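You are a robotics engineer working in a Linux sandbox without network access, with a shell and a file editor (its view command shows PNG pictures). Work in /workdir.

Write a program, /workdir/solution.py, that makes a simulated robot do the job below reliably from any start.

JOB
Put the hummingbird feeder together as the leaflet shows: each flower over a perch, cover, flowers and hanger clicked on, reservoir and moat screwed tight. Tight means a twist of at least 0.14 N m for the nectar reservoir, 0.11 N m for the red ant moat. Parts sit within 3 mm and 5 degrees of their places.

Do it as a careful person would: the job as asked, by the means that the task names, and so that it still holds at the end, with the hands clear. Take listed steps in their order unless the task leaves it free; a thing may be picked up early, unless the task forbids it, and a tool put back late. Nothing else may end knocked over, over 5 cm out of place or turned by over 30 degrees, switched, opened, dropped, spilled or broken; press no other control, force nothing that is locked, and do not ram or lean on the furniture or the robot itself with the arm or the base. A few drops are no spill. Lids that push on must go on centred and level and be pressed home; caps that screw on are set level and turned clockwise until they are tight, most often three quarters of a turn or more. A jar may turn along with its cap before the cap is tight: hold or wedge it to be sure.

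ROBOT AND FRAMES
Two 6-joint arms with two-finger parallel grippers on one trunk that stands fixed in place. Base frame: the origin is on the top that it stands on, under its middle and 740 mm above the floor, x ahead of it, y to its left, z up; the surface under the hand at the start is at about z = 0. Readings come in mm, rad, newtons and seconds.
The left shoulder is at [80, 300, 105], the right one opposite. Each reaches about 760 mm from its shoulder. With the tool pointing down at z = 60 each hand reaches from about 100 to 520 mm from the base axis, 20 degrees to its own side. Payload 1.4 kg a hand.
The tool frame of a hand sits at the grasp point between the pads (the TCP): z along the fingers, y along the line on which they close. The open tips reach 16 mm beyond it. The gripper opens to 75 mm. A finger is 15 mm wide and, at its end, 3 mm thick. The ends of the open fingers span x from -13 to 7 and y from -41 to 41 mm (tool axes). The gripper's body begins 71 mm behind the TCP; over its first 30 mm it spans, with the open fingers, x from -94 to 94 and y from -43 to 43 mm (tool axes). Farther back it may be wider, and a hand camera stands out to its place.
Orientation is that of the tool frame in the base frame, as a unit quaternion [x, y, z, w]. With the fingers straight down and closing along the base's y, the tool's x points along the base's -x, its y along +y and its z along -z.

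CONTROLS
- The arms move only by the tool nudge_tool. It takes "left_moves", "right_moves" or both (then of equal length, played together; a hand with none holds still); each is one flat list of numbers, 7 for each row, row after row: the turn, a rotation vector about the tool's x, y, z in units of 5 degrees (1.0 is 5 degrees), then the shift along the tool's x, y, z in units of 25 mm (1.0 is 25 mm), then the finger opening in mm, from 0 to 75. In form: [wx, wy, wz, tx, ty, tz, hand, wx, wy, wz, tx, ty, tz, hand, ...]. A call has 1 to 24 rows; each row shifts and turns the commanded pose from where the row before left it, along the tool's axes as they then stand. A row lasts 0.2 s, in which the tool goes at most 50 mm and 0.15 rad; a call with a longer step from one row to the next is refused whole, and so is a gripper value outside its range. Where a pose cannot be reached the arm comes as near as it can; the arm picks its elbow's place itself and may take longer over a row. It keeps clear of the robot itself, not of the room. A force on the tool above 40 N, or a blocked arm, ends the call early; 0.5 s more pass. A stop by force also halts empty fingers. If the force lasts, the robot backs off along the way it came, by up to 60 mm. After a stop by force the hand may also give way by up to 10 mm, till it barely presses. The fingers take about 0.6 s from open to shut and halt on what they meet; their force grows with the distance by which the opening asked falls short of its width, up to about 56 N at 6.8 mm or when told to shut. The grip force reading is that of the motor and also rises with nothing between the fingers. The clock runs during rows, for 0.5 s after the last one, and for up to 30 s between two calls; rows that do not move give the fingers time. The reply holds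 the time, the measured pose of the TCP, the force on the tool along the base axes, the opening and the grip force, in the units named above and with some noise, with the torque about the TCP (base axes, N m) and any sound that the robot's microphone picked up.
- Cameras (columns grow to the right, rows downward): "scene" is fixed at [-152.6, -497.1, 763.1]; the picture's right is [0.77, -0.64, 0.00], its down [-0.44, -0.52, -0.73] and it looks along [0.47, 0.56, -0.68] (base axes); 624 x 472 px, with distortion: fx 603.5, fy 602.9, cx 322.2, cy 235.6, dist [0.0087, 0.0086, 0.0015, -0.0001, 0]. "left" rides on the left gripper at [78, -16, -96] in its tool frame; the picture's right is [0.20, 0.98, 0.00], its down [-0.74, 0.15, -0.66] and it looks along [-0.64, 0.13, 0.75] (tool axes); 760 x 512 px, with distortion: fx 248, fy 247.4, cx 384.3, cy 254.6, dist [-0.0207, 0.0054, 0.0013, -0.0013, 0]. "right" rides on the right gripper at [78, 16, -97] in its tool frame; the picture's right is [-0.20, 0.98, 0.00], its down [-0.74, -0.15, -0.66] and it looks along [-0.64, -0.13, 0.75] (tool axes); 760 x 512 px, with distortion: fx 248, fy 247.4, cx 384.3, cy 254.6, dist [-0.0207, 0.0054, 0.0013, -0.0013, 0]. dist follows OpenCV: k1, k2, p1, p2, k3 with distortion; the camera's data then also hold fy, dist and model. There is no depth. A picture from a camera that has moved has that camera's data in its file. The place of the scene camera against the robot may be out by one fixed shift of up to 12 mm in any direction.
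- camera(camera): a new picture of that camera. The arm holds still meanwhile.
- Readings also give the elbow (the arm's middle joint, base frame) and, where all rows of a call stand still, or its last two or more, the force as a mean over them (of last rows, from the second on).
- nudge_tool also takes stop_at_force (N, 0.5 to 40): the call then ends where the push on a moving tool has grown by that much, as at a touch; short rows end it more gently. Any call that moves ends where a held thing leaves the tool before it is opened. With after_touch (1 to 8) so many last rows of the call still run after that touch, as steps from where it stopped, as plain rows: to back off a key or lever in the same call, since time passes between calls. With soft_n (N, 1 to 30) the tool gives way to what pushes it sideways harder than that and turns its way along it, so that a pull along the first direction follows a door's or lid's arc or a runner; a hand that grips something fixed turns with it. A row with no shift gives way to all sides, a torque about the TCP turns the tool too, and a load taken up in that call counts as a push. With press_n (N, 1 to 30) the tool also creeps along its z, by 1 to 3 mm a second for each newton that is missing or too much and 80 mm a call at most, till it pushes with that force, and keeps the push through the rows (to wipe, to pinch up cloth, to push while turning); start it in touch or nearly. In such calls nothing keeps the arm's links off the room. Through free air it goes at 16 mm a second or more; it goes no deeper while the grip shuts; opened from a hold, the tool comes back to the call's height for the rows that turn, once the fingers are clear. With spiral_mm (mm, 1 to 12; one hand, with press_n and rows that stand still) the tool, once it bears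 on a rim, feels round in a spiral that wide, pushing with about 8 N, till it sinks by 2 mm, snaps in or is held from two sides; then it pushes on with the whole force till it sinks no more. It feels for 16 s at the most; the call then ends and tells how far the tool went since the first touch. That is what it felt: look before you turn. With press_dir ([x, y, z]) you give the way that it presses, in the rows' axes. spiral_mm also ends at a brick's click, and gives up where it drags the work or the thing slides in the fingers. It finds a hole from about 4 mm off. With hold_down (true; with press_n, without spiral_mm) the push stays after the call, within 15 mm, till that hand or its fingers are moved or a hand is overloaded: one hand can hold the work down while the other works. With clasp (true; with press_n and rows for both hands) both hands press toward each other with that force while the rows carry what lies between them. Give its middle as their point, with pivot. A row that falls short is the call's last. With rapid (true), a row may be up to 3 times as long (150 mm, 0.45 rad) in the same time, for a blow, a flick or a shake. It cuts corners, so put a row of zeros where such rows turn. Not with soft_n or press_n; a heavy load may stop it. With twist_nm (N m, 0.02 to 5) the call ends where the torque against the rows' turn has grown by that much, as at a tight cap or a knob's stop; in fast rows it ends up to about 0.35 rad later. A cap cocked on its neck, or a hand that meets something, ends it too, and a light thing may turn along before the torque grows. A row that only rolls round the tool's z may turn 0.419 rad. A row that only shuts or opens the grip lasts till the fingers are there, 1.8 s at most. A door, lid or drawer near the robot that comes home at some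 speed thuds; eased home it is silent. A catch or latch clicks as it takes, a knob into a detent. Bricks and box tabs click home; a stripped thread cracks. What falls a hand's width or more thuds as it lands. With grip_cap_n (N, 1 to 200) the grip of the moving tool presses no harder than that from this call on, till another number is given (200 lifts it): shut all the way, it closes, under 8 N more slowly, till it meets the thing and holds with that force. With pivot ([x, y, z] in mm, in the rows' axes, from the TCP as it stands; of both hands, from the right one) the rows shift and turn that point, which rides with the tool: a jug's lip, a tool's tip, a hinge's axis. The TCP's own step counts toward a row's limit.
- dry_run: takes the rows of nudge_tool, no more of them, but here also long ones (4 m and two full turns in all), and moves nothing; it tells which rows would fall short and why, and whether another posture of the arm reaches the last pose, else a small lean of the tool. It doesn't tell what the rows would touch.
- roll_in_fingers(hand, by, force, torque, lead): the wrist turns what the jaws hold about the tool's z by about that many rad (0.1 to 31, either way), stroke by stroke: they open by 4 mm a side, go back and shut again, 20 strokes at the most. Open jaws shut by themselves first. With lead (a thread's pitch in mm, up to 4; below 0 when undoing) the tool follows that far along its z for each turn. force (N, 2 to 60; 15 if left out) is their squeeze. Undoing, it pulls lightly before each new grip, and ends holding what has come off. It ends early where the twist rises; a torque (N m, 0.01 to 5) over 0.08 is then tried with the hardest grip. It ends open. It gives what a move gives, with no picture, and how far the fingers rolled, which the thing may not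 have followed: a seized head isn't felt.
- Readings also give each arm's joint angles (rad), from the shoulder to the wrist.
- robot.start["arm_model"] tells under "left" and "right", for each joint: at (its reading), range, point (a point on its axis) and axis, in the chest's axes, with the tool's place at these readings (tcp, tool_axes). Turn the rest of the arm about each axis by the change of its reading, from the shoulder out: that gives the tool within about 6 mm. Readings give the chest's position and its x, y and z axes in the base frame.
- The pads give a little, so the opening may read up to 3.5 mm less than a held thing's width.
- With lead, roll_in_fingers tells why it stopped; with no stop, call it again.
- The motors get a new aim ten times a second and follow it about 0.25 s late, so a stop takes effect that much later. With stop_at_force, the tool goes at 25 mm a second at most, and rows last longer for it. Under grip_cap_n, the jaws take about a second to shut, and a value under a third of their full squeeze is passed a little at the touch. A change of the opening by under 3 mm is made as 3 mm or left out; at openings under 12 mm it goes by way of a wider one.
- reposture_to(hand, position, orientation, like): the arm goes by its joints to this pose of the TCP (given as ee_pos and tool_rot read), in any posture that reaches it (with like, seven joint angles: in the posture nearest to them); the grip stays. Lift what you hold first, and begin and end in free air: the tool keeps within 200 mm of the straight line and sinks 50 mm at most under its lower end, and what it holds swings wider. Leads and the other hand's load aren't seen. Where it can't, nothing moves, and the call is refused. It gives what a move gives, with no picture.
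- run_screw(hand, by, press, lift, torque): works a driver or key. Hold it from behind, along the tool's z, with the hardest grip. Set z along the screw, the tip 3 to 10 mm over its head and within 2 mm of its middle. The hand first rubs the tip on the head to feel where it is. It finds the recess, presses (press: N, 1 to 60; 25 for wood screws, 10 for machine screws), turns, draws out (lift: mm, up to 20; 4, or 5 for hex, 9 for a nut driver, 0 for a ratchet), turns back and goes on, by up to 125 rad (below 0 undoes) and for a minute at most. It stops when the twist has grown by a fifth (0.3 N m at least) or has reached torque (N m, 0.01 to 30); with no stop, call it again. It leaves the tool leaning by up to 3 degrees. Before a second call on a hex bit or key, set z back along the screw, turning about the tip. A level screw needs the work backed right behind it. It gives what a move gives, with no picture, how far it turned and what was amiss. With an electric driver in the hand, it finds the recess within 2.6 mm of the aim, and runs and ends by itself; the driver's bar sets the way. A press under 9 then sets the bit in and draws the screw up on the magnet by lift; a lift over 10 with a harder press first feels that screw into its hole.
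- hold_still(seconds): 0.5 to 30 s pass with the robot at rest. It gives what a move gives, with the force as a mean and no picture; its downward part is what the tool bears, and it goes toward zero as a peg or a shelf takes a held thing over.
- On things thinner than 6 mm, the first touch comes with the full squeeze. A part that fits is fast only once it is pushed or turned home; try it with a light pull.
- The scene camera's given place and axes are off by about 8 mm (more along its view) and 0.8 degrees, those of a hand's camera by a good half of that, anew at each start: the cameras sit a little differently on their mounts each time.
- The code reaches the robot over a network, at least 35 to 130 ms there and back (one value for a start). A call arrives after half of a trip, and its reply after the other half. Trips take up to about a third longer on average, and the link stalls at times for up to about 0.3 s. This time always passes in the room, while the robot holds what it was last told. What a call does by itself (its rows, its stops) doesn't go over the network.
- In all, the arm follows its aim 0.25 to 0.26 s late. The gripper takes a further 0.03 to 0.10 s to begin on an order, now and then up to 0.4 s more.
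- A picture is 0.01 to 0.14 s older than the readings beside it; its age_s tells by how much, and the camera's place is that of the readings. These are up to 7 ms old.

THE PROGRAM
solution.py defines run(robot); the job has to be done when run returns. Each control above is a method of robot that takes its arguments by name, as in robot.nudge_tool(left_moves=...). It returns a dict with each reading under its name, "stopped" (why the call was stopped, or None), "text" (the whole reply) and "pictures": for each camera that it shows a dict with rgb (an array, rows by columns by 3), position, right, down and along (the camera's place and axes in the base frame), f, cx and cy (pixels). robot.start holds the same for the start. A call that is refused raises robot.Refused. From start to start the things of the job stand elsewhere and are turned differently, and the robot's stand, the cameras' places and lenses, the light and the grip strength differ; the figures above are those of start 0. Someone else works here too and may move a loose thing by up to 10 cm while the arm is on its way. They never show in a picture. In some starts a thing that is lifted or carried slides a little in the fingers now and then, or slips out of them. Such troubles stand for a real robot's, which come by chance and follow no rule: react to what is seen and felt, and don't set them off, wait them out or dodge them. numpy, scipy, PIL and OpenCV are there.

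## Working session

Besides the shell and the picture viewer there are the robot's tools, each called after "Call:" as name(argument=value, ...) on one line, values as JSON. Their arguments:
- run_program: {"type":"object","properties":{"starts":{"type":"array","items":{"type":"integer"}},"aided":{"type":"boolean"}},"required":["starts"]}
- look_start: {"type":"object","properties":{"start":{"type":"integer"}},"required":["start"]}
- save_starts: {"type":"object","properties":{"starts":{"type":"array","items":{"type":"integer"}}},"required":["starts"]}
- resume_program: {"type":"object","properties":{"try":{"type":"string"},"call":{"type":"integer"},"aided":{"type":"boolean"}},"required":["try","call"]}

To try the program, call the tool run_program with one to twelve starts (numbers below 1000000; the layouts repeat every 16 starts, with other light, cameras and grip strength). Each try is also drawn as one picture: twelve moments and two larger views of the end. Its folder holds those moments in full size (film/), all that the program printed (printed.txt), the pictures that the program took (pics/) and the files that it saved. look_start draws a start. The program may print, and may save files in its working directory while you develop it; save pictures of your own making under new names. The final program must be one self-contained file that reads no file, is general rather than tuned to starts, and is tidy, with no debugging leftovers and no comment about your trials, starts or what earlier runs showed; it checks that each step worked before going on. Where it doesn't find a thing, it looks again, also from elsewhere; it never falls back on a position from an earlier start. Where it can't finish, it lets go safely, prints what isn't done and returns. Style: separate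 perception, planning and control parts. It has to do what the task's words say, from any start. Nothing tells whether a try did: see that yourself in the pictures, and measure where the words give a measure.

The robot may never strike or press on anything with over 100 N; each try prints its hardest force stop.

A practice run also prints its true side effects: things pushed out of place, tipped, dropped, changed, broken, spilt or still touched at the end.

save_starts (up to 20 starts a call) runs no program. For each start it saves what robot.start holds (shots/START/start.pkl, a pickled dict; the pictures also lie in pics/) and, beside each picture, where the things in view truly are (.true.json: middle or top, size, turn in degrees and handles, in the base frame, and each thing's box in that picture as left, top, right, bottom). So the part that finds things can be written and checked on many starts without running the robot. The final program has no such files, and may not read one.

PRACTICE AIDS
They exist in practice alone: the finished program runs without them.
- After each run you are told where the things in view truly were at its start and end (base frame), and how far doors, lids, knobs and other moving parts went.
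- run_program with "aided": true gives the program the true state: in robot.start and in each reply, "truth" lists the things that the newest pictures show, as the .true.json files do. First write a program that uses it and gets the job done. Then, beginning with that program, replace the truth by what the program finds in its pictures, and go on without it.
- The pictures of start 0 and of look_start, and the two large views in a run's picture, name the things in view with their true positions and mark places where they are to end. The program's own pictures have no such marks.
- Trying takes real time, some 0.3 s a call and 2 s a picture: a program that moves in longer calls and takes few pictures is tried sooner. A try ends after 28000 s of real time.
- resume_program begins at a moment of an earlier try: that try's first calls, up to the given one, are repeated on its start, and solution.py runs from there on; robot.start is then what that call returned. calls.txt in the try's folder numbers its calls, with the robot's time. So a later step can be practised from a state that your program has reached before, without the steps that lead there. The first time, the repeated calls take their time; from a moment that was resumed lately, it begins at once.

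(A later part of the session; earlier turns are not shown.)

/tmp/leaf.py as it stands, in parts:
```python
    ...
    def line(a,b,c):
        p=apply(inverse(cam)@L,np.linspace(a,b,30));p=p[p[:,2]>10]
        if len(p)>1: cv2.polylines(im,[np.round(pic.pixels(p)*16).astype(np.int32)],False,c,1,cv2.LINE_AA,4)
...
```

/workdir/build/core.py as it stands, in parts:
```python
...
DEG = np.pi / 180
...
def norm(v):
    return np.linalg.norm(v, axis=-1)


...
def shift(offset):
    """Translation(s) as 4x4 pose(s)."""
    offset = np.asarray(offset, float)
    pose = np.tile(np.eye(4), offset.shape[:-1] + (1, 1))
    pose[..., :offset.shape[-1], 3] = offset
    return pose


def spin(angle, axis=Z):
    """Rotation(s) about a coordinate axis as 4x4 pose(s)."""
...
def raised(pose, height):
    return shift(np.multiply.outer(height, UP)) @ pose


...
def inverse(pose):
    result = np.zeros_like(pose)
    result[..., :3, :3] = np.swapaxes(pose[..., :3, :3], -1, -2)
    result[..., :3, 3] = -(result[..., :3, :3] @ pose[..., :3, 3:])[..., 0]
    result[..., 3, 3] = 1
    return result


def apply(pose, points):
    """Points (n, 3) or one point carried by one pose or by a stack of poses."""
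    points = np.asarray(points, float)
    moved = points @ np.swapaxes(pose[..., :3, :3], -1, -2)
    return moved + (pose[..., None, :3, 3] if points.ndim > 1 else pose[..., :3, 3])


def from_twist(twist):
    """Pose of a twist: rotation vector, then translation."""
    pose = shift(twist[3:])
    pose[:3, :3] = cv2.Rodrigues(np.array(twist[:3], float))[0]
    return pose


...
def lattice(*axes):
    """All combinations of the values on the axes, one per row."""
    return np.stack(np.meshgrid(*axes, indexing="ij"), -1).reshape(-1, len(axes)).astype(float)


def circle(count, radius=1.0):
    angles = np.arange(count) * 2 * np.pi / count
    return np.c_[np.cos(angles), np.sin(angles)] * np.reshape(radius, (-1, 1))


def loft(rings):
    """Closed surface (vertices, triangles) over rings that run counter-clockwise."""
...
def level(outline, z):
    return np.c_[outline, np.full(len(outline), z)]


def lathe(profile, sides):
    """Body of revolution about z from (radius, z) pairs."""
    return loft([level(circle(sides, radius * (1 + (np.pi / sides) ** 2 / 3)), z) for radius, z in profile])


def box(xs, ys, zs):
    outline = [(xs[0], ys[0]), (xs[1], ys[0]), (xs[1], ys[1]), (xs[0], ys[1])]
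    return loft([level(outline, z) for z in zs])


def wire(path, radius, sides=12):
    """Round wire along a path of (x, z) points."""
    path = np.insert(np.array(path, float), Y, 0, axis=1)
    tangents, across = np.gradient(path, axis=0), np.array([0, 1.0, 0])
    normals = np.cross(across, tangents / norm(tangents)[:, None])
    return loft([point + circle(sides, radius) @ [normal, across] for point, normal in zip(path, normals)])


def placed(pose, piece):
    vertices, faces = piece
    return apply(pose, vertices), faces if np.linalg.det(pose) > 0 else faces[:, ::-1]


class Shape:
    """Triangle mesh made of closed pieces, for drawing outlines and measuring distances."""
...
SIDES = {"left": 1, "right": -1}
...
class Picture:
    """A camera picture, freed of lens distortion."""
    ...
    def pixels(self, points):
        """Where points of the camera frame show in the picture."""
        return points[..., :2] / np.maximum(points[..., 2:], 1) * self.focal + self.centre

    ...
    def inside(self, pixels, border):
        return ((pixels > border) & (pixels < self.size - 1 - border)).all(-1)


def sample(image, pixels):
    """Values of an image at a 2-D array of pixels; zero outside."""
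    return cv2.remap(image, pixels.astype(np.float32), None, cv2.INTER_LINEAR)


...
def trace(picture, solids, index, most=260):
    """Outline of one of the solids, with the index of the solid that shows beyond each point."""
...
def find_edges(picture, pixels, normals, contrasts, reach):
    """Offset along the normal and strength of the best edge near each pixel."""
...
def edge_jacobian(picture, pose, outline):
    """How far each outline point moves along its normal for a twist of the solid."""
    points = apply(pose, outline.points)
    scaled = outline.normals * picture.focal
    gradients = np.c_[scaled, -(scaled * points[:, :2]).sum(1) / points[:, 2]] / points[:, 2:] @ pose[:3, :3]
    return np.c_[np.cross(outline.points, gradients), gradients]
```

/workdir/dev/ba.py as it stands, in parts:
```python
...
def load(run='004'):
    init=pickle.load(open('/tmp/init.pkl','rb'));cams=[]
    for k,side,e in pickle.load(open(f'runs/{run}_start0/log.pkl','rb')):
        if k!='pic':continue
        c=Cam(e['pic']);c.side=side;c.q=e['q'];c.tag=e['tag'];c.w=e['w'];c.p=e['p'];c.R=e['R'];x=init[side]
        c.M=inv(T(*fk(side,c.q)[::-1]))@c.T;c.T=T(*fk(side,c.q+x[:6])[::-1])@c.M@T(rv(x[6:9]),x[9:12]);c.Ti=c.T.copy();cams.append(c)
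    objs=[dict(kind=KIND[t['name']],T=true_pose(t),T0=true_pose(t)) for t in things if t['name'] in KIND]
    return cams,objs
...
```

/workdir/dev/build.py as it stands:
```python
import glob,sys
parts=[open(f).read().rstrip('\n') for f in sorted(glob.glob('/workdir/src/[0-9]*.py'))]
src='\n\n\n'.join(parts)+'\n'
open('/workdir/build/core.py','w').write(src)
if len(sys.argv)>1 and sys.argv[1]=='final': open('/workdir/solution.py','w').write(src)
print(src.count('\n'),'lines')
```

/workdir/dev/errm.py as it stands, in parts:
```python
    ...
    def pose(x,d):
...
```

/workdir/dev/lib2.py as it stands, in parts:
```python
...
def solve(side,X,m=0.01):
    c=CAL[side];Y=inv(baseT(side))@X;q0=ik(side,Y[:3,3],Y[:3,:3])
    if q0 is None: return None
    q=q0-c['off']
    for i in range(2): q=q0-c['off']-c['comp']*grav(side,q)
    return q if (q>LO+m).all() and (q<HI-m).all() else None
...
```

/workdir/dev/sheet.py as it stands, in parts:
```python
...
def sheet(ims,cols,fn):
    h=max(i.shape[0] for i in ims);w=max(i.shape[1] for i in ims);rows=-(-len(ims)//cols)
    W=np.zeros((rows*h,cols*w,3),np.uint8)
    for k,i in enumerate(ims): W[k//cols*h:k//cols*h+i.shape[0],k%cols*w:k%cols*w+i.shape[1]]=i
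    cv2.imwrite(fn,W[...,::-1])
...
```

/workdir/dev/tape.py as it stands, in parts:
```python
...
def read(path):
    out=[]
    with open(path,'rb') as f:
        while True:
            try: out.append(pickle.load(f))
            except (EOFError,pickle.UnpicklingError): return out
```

View /tmp/s.png

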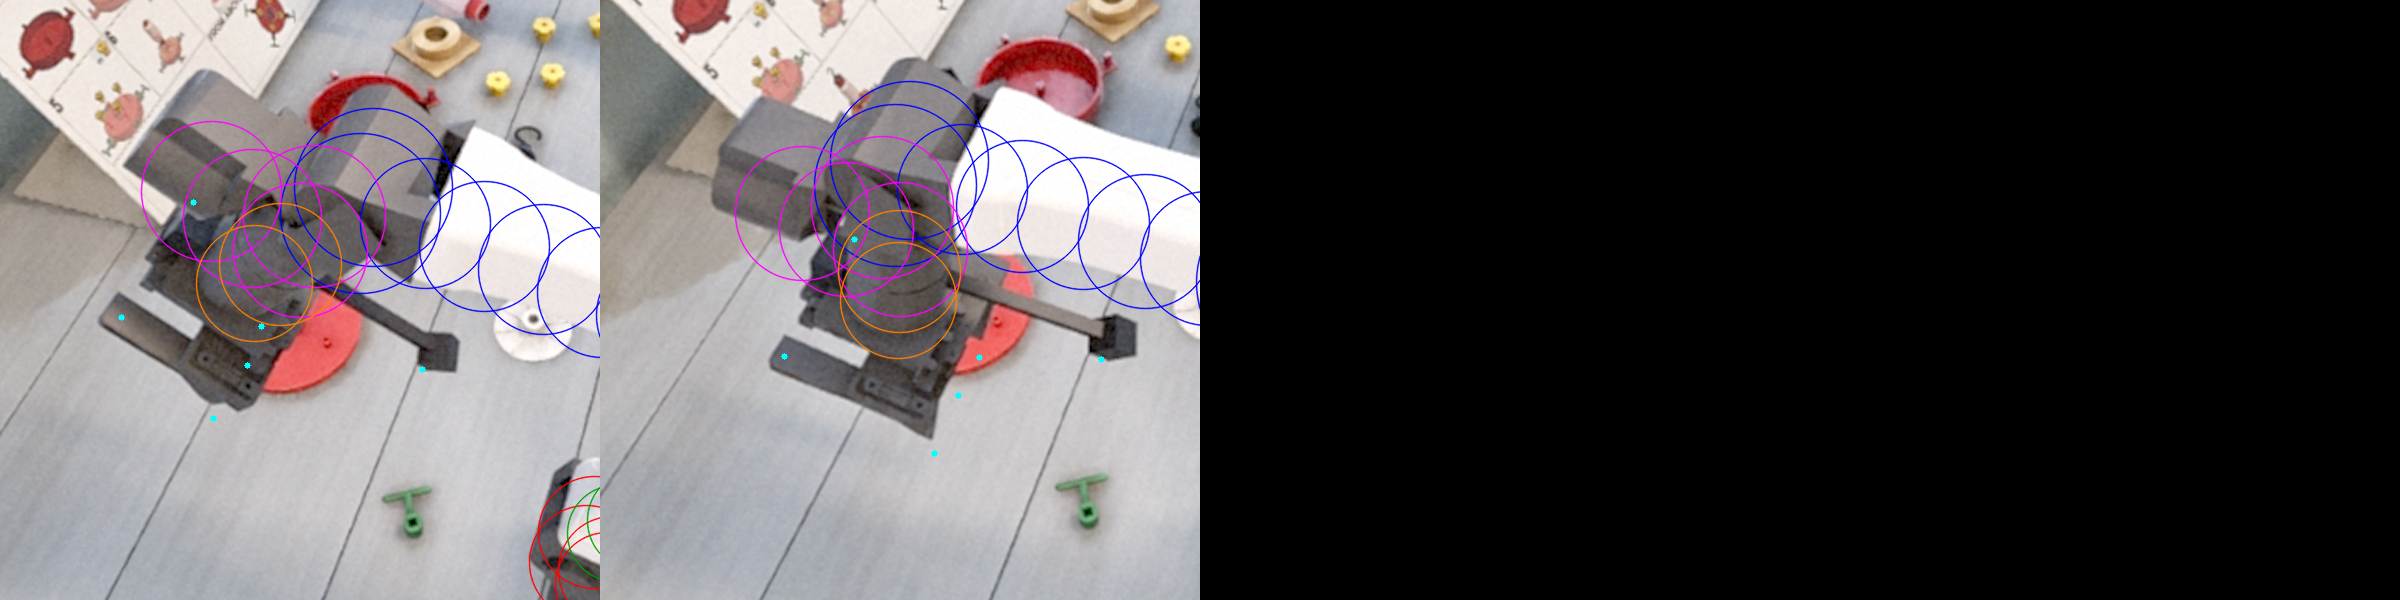

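```bash
cd /workdir && export OMP_NUM_THREADS=1 && cat > src/20_shapes.py <<'E'
# ======================================================================================
# Models: the parts and the other things on the table
# ======================================================================================

QUARTER = np.pi / 2
PEG_RADIUS, SPIGOT_RADIUS = 84.0, 48.5


@dataclass(frozen=True, eq=False)
class Kind:
    """A kind of thing. Its z axis points up in the finished feeder, from its foot."""
    name: str
    count: int
    shape: Shape
    colours: tuple  # from the foot up, changing at the heights in `bands`
    period: float   # the turn about z that leaves it looking the same; 0 if it is round
    tilts: tuple    # turns about x at which it rests on a table, the usual one first
    bands: tuple = ()

    def colour_at(self, points):
        return np.array(self.colours)[np.searchsorted(self.bands, points[:, Z])]

    @cached_property
    def rests(self):
        """Its poses on the table, with its middle over the origin."""
        poses = [spin(tilt * DEG, X) @ shift(-self.shape.middle) for tilt in self.tilts]
        return [raised(pose, -apply(pose, self.shape.vertices)[:, Z].min()) for pose in poses]

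    def period_at(self, rest):
        """The turn about the vertical that leaves it looking the same in that resting pose."""
        return self.period if abs(rest[Z, Z]) > 0.999 else 2 * np.pi


def fourfold(*pieces):
    return [placed(spin(k * QUARTER), piece) for k in range(4) for piece in pieces]


def basin_shape():
    return Shape([lathe([(67, 0), (67.1, 26), (64, 26), (63.6, 4.6)], 64), lathe([(5, 4.6), (5, 19.6)], 16)]
                 + fourfold(box((65, 92.2), (-8.5, 8.5), (0, 4.4)),
                            box((PEG_RADIUS - 3.4, PEG_RADIUS + 3.4), (-3.4, 3.4), (4.4, 20.8))))


def cover_shape():
    spigot = lathe([(3.7, 11.2), (3.7, 20.8), (3, 22), (1.7, 22), (1.7, 22.1)], 12)
    return Shape([lathe([(70.5, 0), (70.5, 11.2), (18.8, 11.2), (18.8, 29), (14.2, 29), (14.2, 1)], 64)]
                 + fourfold(placed(shift([SPIGOT_RADIUS]), spigot)))


def perch_shape():
    wall = circle(24)
    hole = 3.7 * wall / abs(wall).max(1)[:, None]
    bar = lathe([(1.4, -21.4), (2.45, -20.3), (2.8, -18.8), (2.8, 18.8), (2.45, 20.3), (1.4, 21.4)], 12)
    return Shape([loft([level(7.8 * wall, 0), level(7.8 * wall, 19), level(hole, 19), level(hole, 1)]),
                  placed(raised(spin(QUARTER, Y), 3.8), lathe([(2.8, 6), (2.8, 31.7)], 12)),
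                  placed(shift([31.7, 0, 3.4]) @ spin(QUARTER, X), bar)], grain=1)


def hanger_shape():
    arc = np.linspace(-0.72, 3.57, 18)
    hook = np.vstack([[0, 19], [0, 25.5], [0.8, 28.3], np.c_[13.9 * np.cos(arc), 46 + 13.9 * np.sin(arc)]])
    return Shape([lathe([(14, 0), (14, 2.8), (8.4, 2.8), (8.4, 18), (6.6, 20.5)], 24), wire(hook, 2.2)], grain=1)


def leaflet_shape():
    return Shape([placed(spin(LEAFLET_LEAN, Y), box((0, 3), (-210, 210), (1.5, LEAFLET_LENGTH))),
                  box((4, 193), (-210, 210), (0, 2))], grain=6)


LEAFLET_LEAN, LEAFLET_LENGTH = 30 * DEG, 306
RED, PINK, YELLOW, GREEN, WHITE, BLACK, TAN, CREAM = range(8)

BASIN = Kind("basin", 1, basin_shape(), (RED,), QUARTER, (0,))
BAFFLE = Kind("baffle", 1, Shape([lathe([(35, 0), (35, 3.3), (10.2, 3.3), (10.2, 18), (5.2, 18), (5.2, 1)], 40)]),
              (WHITE,), 0, (0,))
COVER = Kind("cover", 1, cover_shape(), (RED,), QUARTER, (0,))
PERCH = Kind("perch", 4, perch_shape(), (GREEN,), 2 * np.pi, (0,))
FLOWER = Kind("flower", 4, Shape([lathe([(8.6, 0), (8.6, 14.8), (13.35, 14.8), (13.35, 22), (3.7, 22), (3.7, 22.1)],
                                        24)], grain=1), (YELLOW,), 0, (0,))
RESERVOIR = Kind("reservoir", 1, Shape([lathe([
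    (13.85, 0), (13.85, 17), (18.6, 17), (18.6, 19.5), (14.3, 19.5), (14.3, 25.8), (29, 45.4), (29, 121.3),
    (22.3, 130.2), (18.5, 132.1), (18.5, 135.1), (3.8, 135.1), (3.8, 149)], 32)]),
    (RED, PINK, RED), 0, (90,), bands=(20, 132))
MOAT = Kind("moat", 1, Shape([lathe([(24, 0), (24, 26.1), (21.4, 26.1), (21.4, 4.4), (9, 4.4), (9, 28.2),
                                     (3.85, 28.2), (3.85, 39.5)], 32)]), (RED,), 0, (0,))
HANGER = Kind("hanger", 1, hanger_shape(), (BLACK,), 2 * np.pi, (101, -101))
BLOCK = Kind("drying block", 1, Shape([box((-40, 40), (-40, 40), (0, 6.9)),
                                       lathe([(30, 6.9), (30, 26), (14.8, 26), (14.8, 6.9)], 32)]),
             (TAN,), QUARTER, (0,))
LEAFLET = Kind("leaflet", 1, leaflet_shape(), (CREAM,), 2 * np.pi, (0,))

PARTS = (BASIN, BAFFLE, COVER, PERCH, FLOWER, RESERVOIR, MOAT, HANGER)
SMALL_THINGS = PARTS + (BLOCK,)
E
cat >> src/30_kinematics.py <<'E'


CAMERA_PLACE = np.array([78.2, -16.4, -96.4])
# Cross-sections of a finger from its root to its tip: z and x of its front and of its back,
# then how far its inner front, outer front and outer back edges lie outside the pad.
FINGER_TIP = [(-12.1, 7, -13.7, -26.9, 0, 7.2, 6.7), (7.2, 7, 6.5, -12.8, 0, 3.8, 3.2), (15, 7, 16, -3.3, 0, 2.3, 2.3)]
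FINGER_ROOTS = {
    -1: [(-62.3, -40, -63.2, -94, 4, 23.7, 24), (-61.9, 7, -58.2, -75, 4.8, 24.4, 24),
         (-54.2, 7, -54.3, -45, 2.6, 24.5, 22)],
    1: [(-73, 7, -70, -75, 4, 25, 24), (-65, 7, -58, -75, 4, 22.8, 24), (-48.3, 7, -53.3, -55.8, 2.6, 22.6, 22)]}


def mirror(sign):
    """The right hand is the left one mirrored along the tool's y."""
    return np.diag([1.0, sign, 1, 1])


@lru_cache(maxsize=64)
def hand_shapes(side, width):
    """The fingers and the gripper's body in the tool frame."""
    pad = width / 2
    fingers = [placed(mirror(sign * SIDES[side]), loft([
        [(xb, pad, zb), (xf, pad + inner, zf), (xf, pad + outer, zf), (xb, pad + back, zb)]
        for zf, xf, zb, xb, inner, outer, back in root + FINGER_TIP])) for sign, root in FINGER_ROOTS.items()]
    body = [box((-94, -5), (-46, 46), (-100, -71)), box((-25, 9), (pad - 34, pad + 27), (-85, -65))]
    return Shape(fingers), Shape([placed(mirror(SIDES[side]), piece) for piece in body])


def beads(start, end, count, radius):
    """A row of spheres, each as x, y, z and radius."""
    return np.c_[np.linspace(start, end, count), np.full(count, radius)]


LINK_SPHERES = {
    0: np.vstack([beads((0, 0, -70), (0, 0, -35), 2, 42), beads((20, -12, 0), (20, 12, 0), 2, 42)]),
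    1: np.vstack([beads((0, 0, 45), (0, 0, 220), 6, 36), beads((0, -14, 264), (0, 14, 264), 2, 44)]),
    2: np.vstack([beads((-30, 0, 20), (-60, 0, 55), 2, 46), beads((-60, 0, 95), (-60, 0, 215), 5, 35),
                  beads((-60, -12, 245), (-60, 12, 245), 2, 38)]),
    3: np.vstack([beads((-10, 0, 38), (0, 0, 74), 2, 38), beads((-58, 0, 74), (-30, 0, 74), 2, 39)]),
    5: beads((0, 0, 25), (0, 0, 55), 2, 35)}
POLE_SPHERES = np.vstack([beads((0, 0, 18), (0, 0, 18), 1, 50), beads((0, 0, 60), (0, 0, 60), 1, 36),
                          beads((-8, 0, 95), (-130, 0, 620), 14, 28)])
PLATE = Shape([box((-36, 36), (-100, 100), (0, 4))])


@lru_cache(maxsize=256)
def hand_spheres(side, width):
    """Spheres that cover the hand in the tool frame: the fingers first, from their tips back."""
    finger = np.vstack([beads((-1, 1.3, 13.5), (4.5, 1.3, 13.5), 3, 2.4), beads((-8, 1.8, 7), (4.2, 1.8, 7), 4, 2.8),
                        beads((-14, 2.4, 0), (3.6, 2.4, 0), 5, 3.4), beads((-19, 3.2, -7.5), (3, 3.2, -7.5), 5, 4.2),
                        beads((-24, 4.6, -16), (2, 4.6, -16), 4, 5.8), beads((-30, 7.2, -27), (0, 7.2, -27), 4, 8),
                        beads((-38, 10.5, -40), (-2, 10.5, -40), 3, 11), beads((-82, 13, -59), (-4, 13, -57), 5, 14)])
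    finger[:, Y] += width / 2
    body = np.vstack([np.c_[lattice(np.linspace(-76, -12, 3), np.linspace(-28, 28, 3), [-86]), np.full(9, 21)],
                      beads((12, -8, -104), (58, -14, -104), 4, 9), beads((81, -16, -101), (81, -16, -101), 1, 19)])
    fingers = np.stack([finger, finger * [1, -1, 1, 1]], 1).reshape(-1, 4)
    return np.vstack([fingers, body * [1, SIDES[side], 1, 1]])


def link_spheres(frames):
    """Centres (..., n, 3) and radii of the spheres that cover the links."""
    return (np.concatenate([apply(frames[..., link, :, :], spheres[:, :3]) for link, spheres in LINK_SPHERES.items()], -2),
            np.concatenate([spheres[:, 3] for spheres in LINK_SPHERES.values()]))
E
python3 dev/build.py && cat > dev/data.py <<'E'
import sys;sys.path[:0]=['/workdir/build','/workdir/dev']
from core import *
import pickle,json,glob,tape,time
from sheet import sheet
np.set_printoptions(suppress=True,precision=2,linewidth=170)
NAMES={'feeder basin':BASIN,'white baffle ring':BAFFLE,'green perch':PERCH,'feeder cover':COVER,'yellow flower port':FLOWER,'nectar reservoir':RESERVOIR,'red ant moat':MOAT,'hanger':HANGER,'drying block':BLOCK,'leaflet':LEAFLET}
def true_pose(t):
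    k=NAMES[t['name']];a=t['yaw']*DEG+{BASIN:45,COVER:45,RESERVOIR:180,LEAFLET:90}.get(k,0)*DEG
    return k,shift(t['centre'][:2])@spin(a)@k.rests[0]
def things(s): return json.load(open(f'/workdir/shots/{s%16}/pics/000_scene.true.json'))['things']
def start(s): return pickle.load(open(f'/workdir/shots/{s}/start.pkl','rb'))
def surveys(): return {int(f.split('start')[1].split('/')[0]):f for f in sorted(glob.glob('/workdir/runs/040*/tape.pkl'))}
def u8(rgb,g=1): return (255*(np.clip(rgb,0,255)/255)**g).astype(np.uint8)
E
cat > /tmp/v.py <<'E'
import sys;sys.path.insert(0,'/workdir/dev')
from data import *
ims=[]
for s,f in surveys().items():
    T=[d['pictures'][kw['camera']] for n,kw,d,_ in tape.read(f) if n=='camera' and kw['camera']!='scene']
    for i in(1,2,7): ims.append(cv2.resize(T[i]['rgb'][:400][::-1,::-1],None,fx=.66,fy=.66,interpolation=cv2.INTER_AREA))
sheet(ims,4,'/tmp/s.png')
E
python3 /tmp/v.py
```

```text
602 lines
```

View /tmp/s.png

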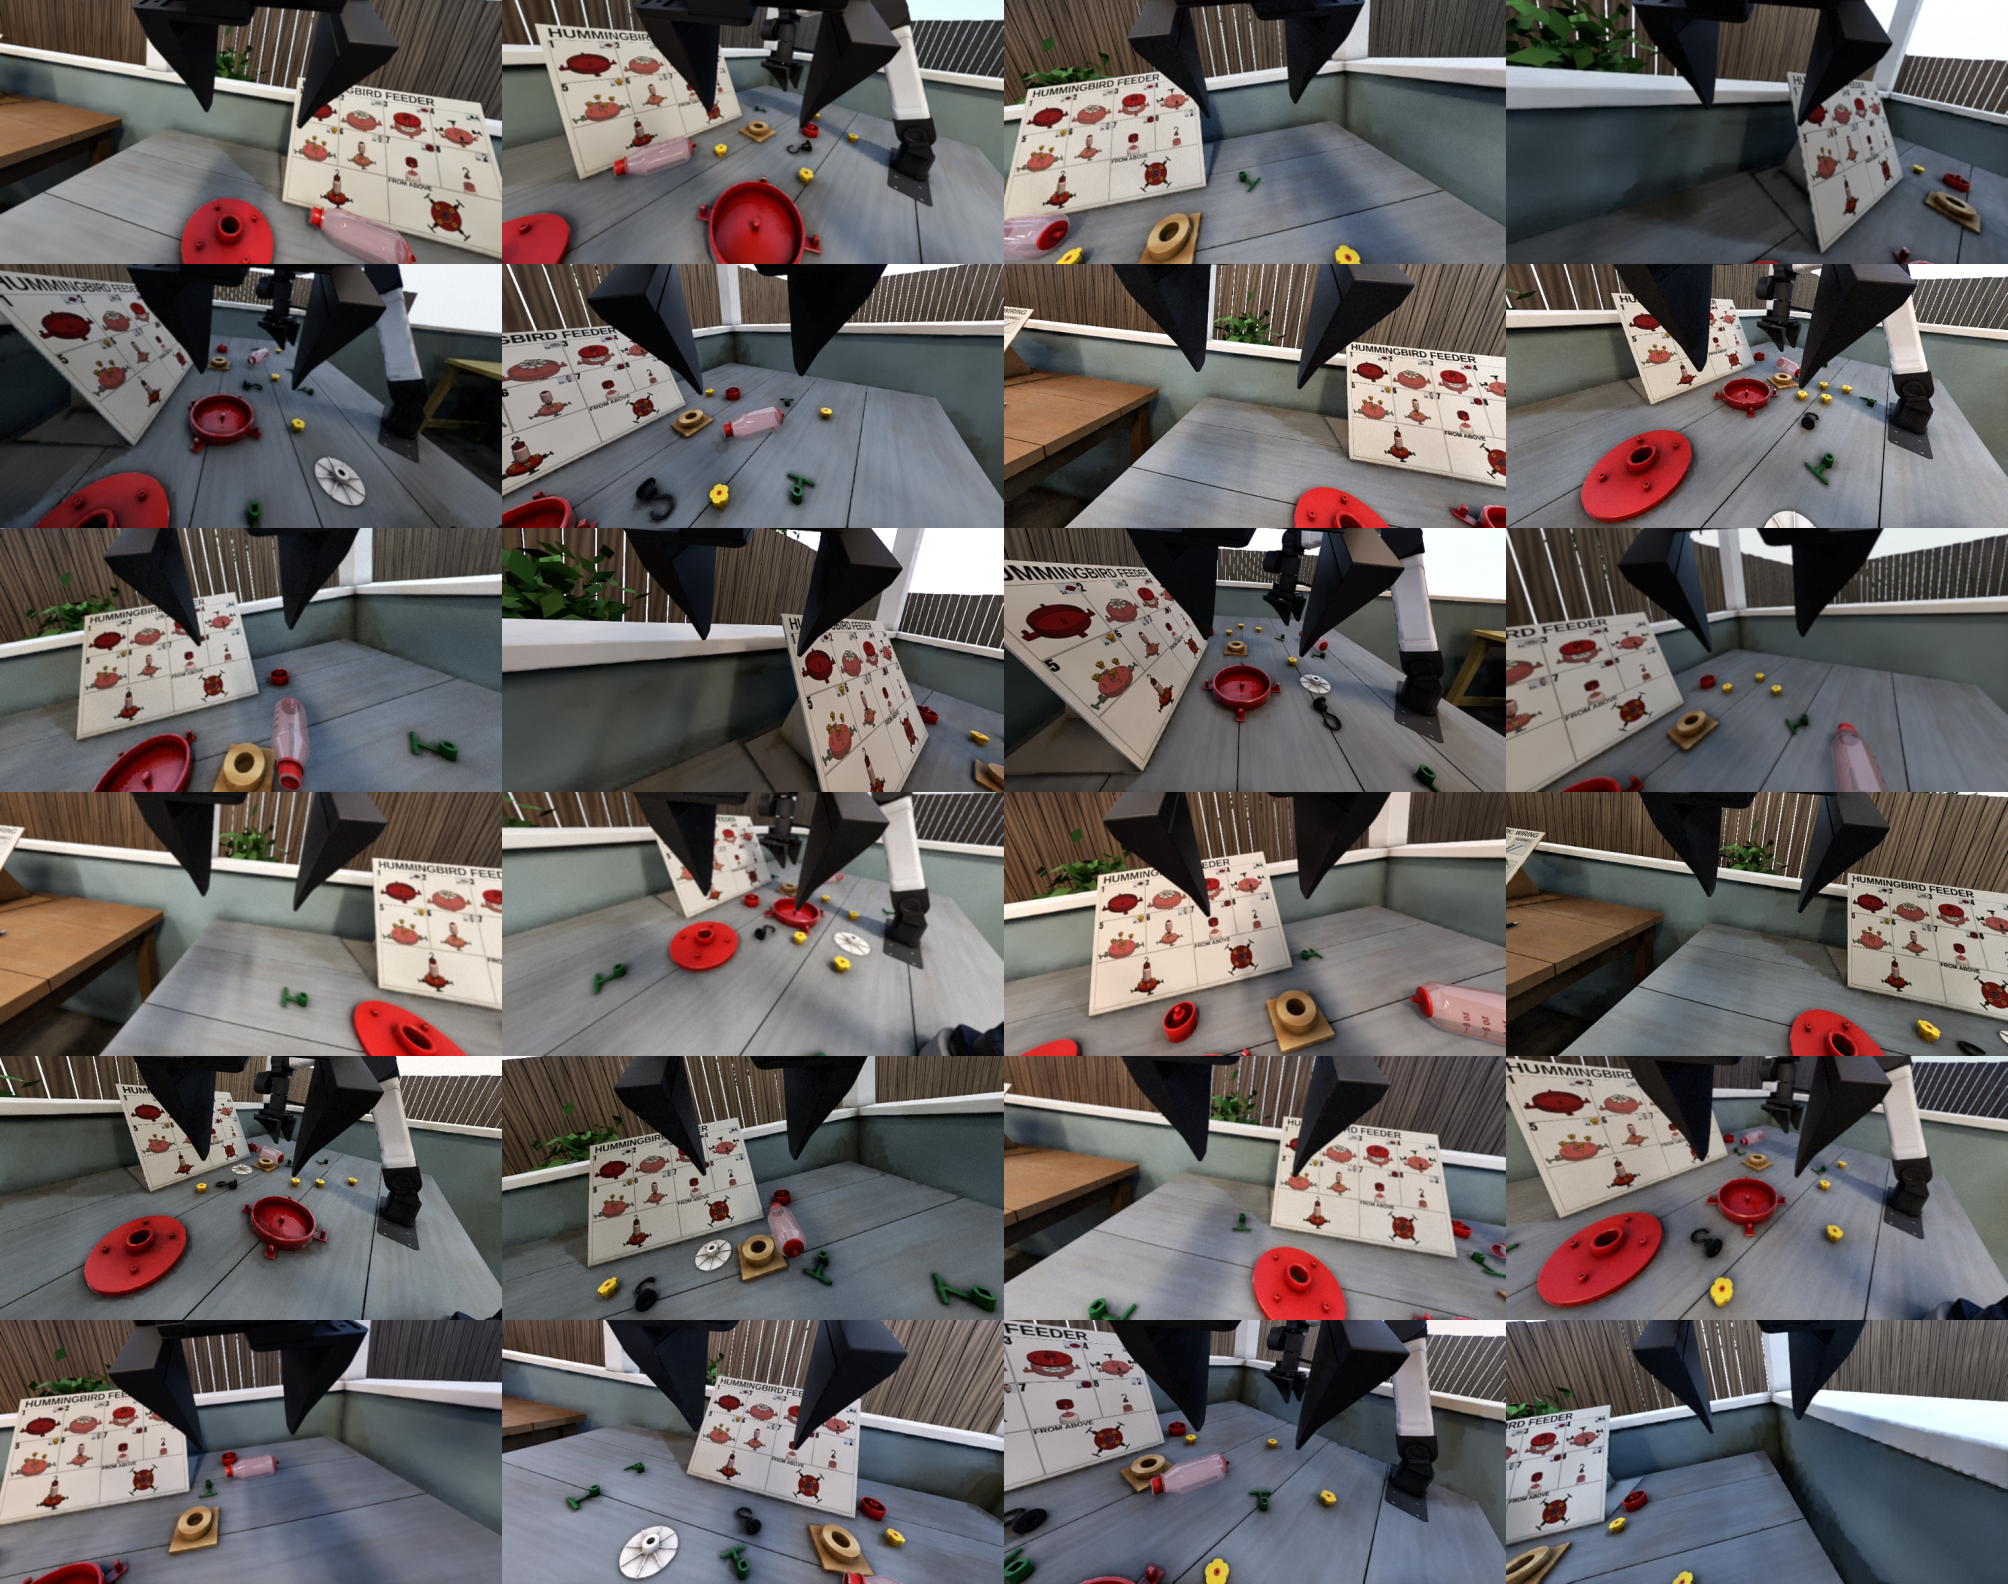

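```bash
cd /workdir && export OMP_NUM_THREADS=1 && cat > /tmp/col.py <<'E'
import sys;sys.path.insert(0,'/workdir/dev')
from data import *
def tints(pic,cam):
    logs=np.log(cv2.GaussianBlur(pic.rgb,(0,0),0.6).clip(0)+10)
    f=np.dstack([logs[...,0]-logs[...,1],logs[...,2]-logs[...,1],logs.max(2)])
    g=lattice(np.arange(60,600,12),np.arange(-450,451,12),[0]);c=apply(inverse(cam),g);u=pic.pixels(c);u=u[(c[:,2]>0)&pic.inside(u,2)].astype(int)
    s=f[u[:,1],u[:,0]];s=s[(norm(s[:,:2])<.3)&(s[:,2]>np.percentile(s[:,2],70)-.7)];return f-np.median(s,0),np.median(s,0)
W=np.full((2,900,900,3),255,np.uint8);cols={BASIN:(150,0,0),COVER:(255,0,0),MOAT:(200,0,80),BAFFLE:(120,120,255),PERCH:(0,160,0),FLOWER:(220,200,0),RESERVOIR:(255,120,200),HANGER:(0,0,0),BLOCK:(190,130,60),LEAFLET:(0,200,200)}
import collections;st=collections.defaultdict(list)
def put(f,c):
    for a in f:
        cv2.circle(W[0],(int(300+a[0]*300),int(250-a[1]*300)),1,c,-1);cv2.circle(W[1],(int(600+a[1]*300),int(350-a[2]*300)),1,c,-1)
for s in range(16):
    d=start(s);pic=Picture('scene',d['pictures']['scene']);cam=pic.stated_pose;f,ref=tints(pic,cam);print(s,ref,end=';')
    g=lattice(np.arange(60,600,32),np.arange(-450,451,32),[0]);u=pic.pixels(apply(inverse(cam),g));u=u[pic.inside(u,2)].astype(int);a=f[u[:,1],u[:,0]];put(a[norm(a[:,:2])<.25][::3],(180,180,180))
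    for t in things(s):
        k,P=true_pose(t)
        if k in(LEAFLET,):
            pts=apply(P@spin(LEAFLET_LEAN,Y),lattice([0],np.linspace(-180,180,6),np.linspace(30,250,5)));u=pic.pixels(apply(inverse(cam),pts));u=u[pic.inside(u,2)].astype(int);a=f[u[:,1],u[:,0]];put(a,cols[k]);st[k.name]+=list(a);continue
        if not t.get('box'): continue
        l,tp,r,b=t['box'];sub=f[max(tp,0):b,max(l,0):r].reshape(-1,3)
        if len(sub)<30: continue
        key={BAFFLE:sub[:,2],HANGER:-sub[:,2],PERCH:-sub[:,0]-sub[:,1],FLOWER:-sub[:,1],BLOCK:-sub[:,1]}.get(k,sub[:,0]);o=np.argsort(-key)
        lo,hi={HANGER:(0,.12),PERCH:(0,.15),RESERVOIR:(.1,.25)}.get(k,(0,.3));a=sub[o[(np.linspace(lo,hi,12)*len(o)).astype(int)]];put(a,cols[k]);st[k.name]+=list(a)
print()
for k,v in st.items(): print(k,np.percentile(v,[15,50,85],axis=0).T.tolist().__repr__().replace('np.float64','')[:0],*np.percentile(v,[15,50,85],axis=0).T)
for i,(x,y) in enumerate([(300,250),(600,350)]):
    for v in np.arange(-2,2.1,.5): cv2.line(W[i],(int(x+v*300),0),(int(x+v*300),899),(200,200,200),1);cv2.line(W[i],(0,int(y+v*300)),(899,int(y+v*300)),(200,200,200),1)
sheet(list(W),2,'/tmp/s.png')
E
python3 /tmp/col.py
```

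```text
0 [-0.03  0.01  5.  ];1 [0.   0.07 4.88];2 [-0.    0.01  5.01];3 [-0.07  0.05  5.1 ];4 [-0.02 -0.02  5.13];5 [-0.    0.03  5.15];6 [-0.04  0.07  5.1 ];7 [ 0.05 -0.03  5.04];8 [-0.06  0.1   5.05];9 [-0.04  0.03  5.01];10 [ 0.04 -0.02  4.99];11 [-0.07  0.06  5.1 ];12 [0.01 0.02 5.15];13 [-0.07  0.1   5.36];14 [0.01 0.   5.16];15 [ 0.08 -0.05  5.14];
basin  [1.41 1.88 2.21] [-0.11 -0.01  0.08] [-0.67 -0.36  0.04]
baffle  [0.   0.02 0.06] [-0.08 -0.04 -0.01] [0.33 0.43 0.54]
perch  [-0.86 -0.61 -0.43] [-0.7  -0.48 -0.34] [-1.46 -0.97 -0.61]
cover  [1.31 1.63 1.87] [-0.11 -0.03  0.04] [-0.28  0.1   0.31]
flower  [0.11 0.2  0.31] [-1.49 -1.13 -0.92] [-0.3   0.26  0.46]
reservoir  [0.16 0.22 0.37] [-0.02  0.01  0.05] [-0.37  0.06  0.19]
moat  [1.5  1.76 1.97] [-0.09 -0.01  0.05] [-0.99 -0.61 -0.26]
hanger  [-0.05  0.02  0.06] [-0.03  0.04  0.14] [-2.21 -1.82 -1.43]
leaflet  [0.01 0.05 0.12] [-0.1  -0.07 -0.01] [-0.35  0.25  0.38]
drying block  [0.2  0.28 0.38] [-0.68 -0.44 -0.31] [-0.75 -0.2   0.13]
```

View /tmp/s.png

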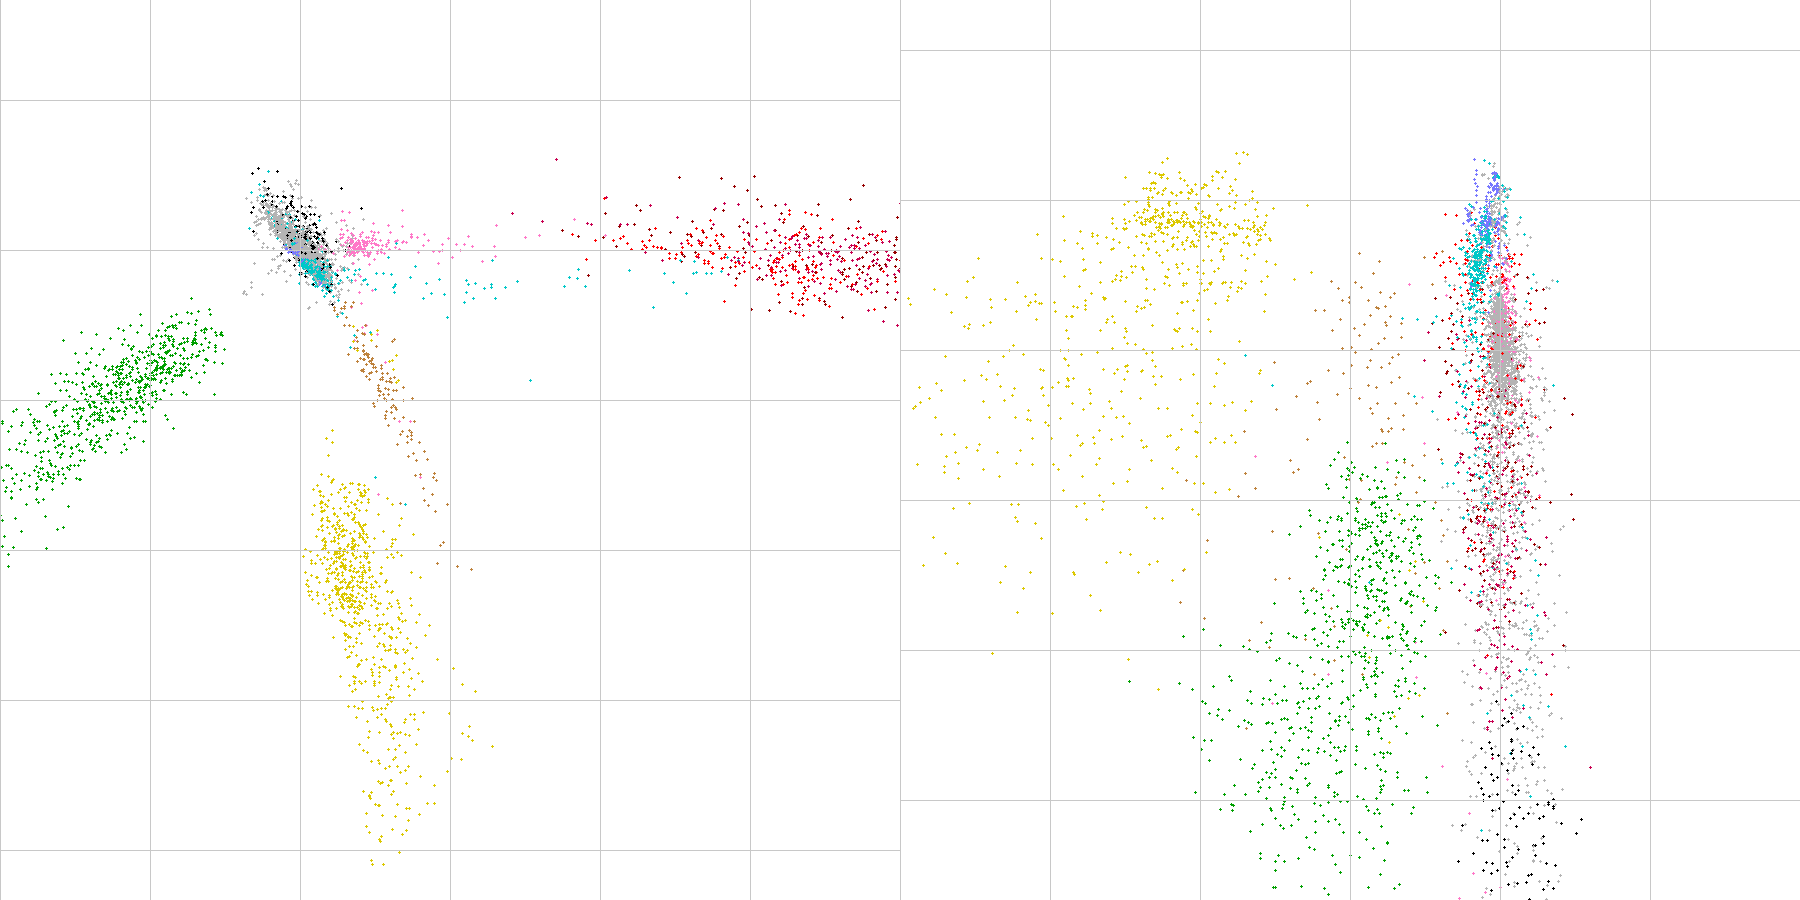

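```bash
cd /workdir && export OMP_NUM_THREADS=1 && cat > /tmp/leaf.py <<'E'
import sys;sys.path.insert(0,'/workdir/dev')
from data import *
ims=[]
for s in range(16):
    d=start(s);pic=Picture('scene',d['pictures']['scene']);k,P=[true_pose(t) for t in things(s) if t['name']=='leaflet'][0]
    F=inverse(pic.stated_pose)@P@spin(LEAFLET_LEAN,Y)
    def rect(F):
        y,z=np.meshgrid(230-np.arange(460.),326-np.arange(346.));return sample(pic.rgb,pic.pixels(apply(F,np.stack([0*y,y,z],-1).reshape(-1,3))).reshape(346,460,2))
    # align the outline first
    for R in(12,10,8,6,4,3,2):
        sh=Shape([box((0,1),(-210,210),(1.5,306))]);o=trace(pic,[(sh,F)],0);off,e=find_edges(pic,pic.pixels(apply(F,o.points)),o.normals,np.outer(np.ones(len(o)),[-1,0,0]),R)
        J=edge_jacobian(pic,F,o);w=np.clip(e/6,0,1)/(1+(off/(R/3))**2);F=F@from_twist(np.linalg.solve(J.T@(J*w[:,None])+np.diag([1e5]*3+[.3]*3),J.T@(w*off)))
    im=u8(rect(F))
    for y in range(-200,201,50): cv2.line(im,(230-y,0),(230-y,345),(0,0,255),1) if y%100==0 else 0
    for z in range(0,301,100): cv2.line(im,(0,326-z),(459,326-z),(0,0,255),1)
    ims.append(im)
sheet(ims,4,'/tmp/s.png')
E
python3 /tmp/leaf.py
```

```text
(no output)
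```

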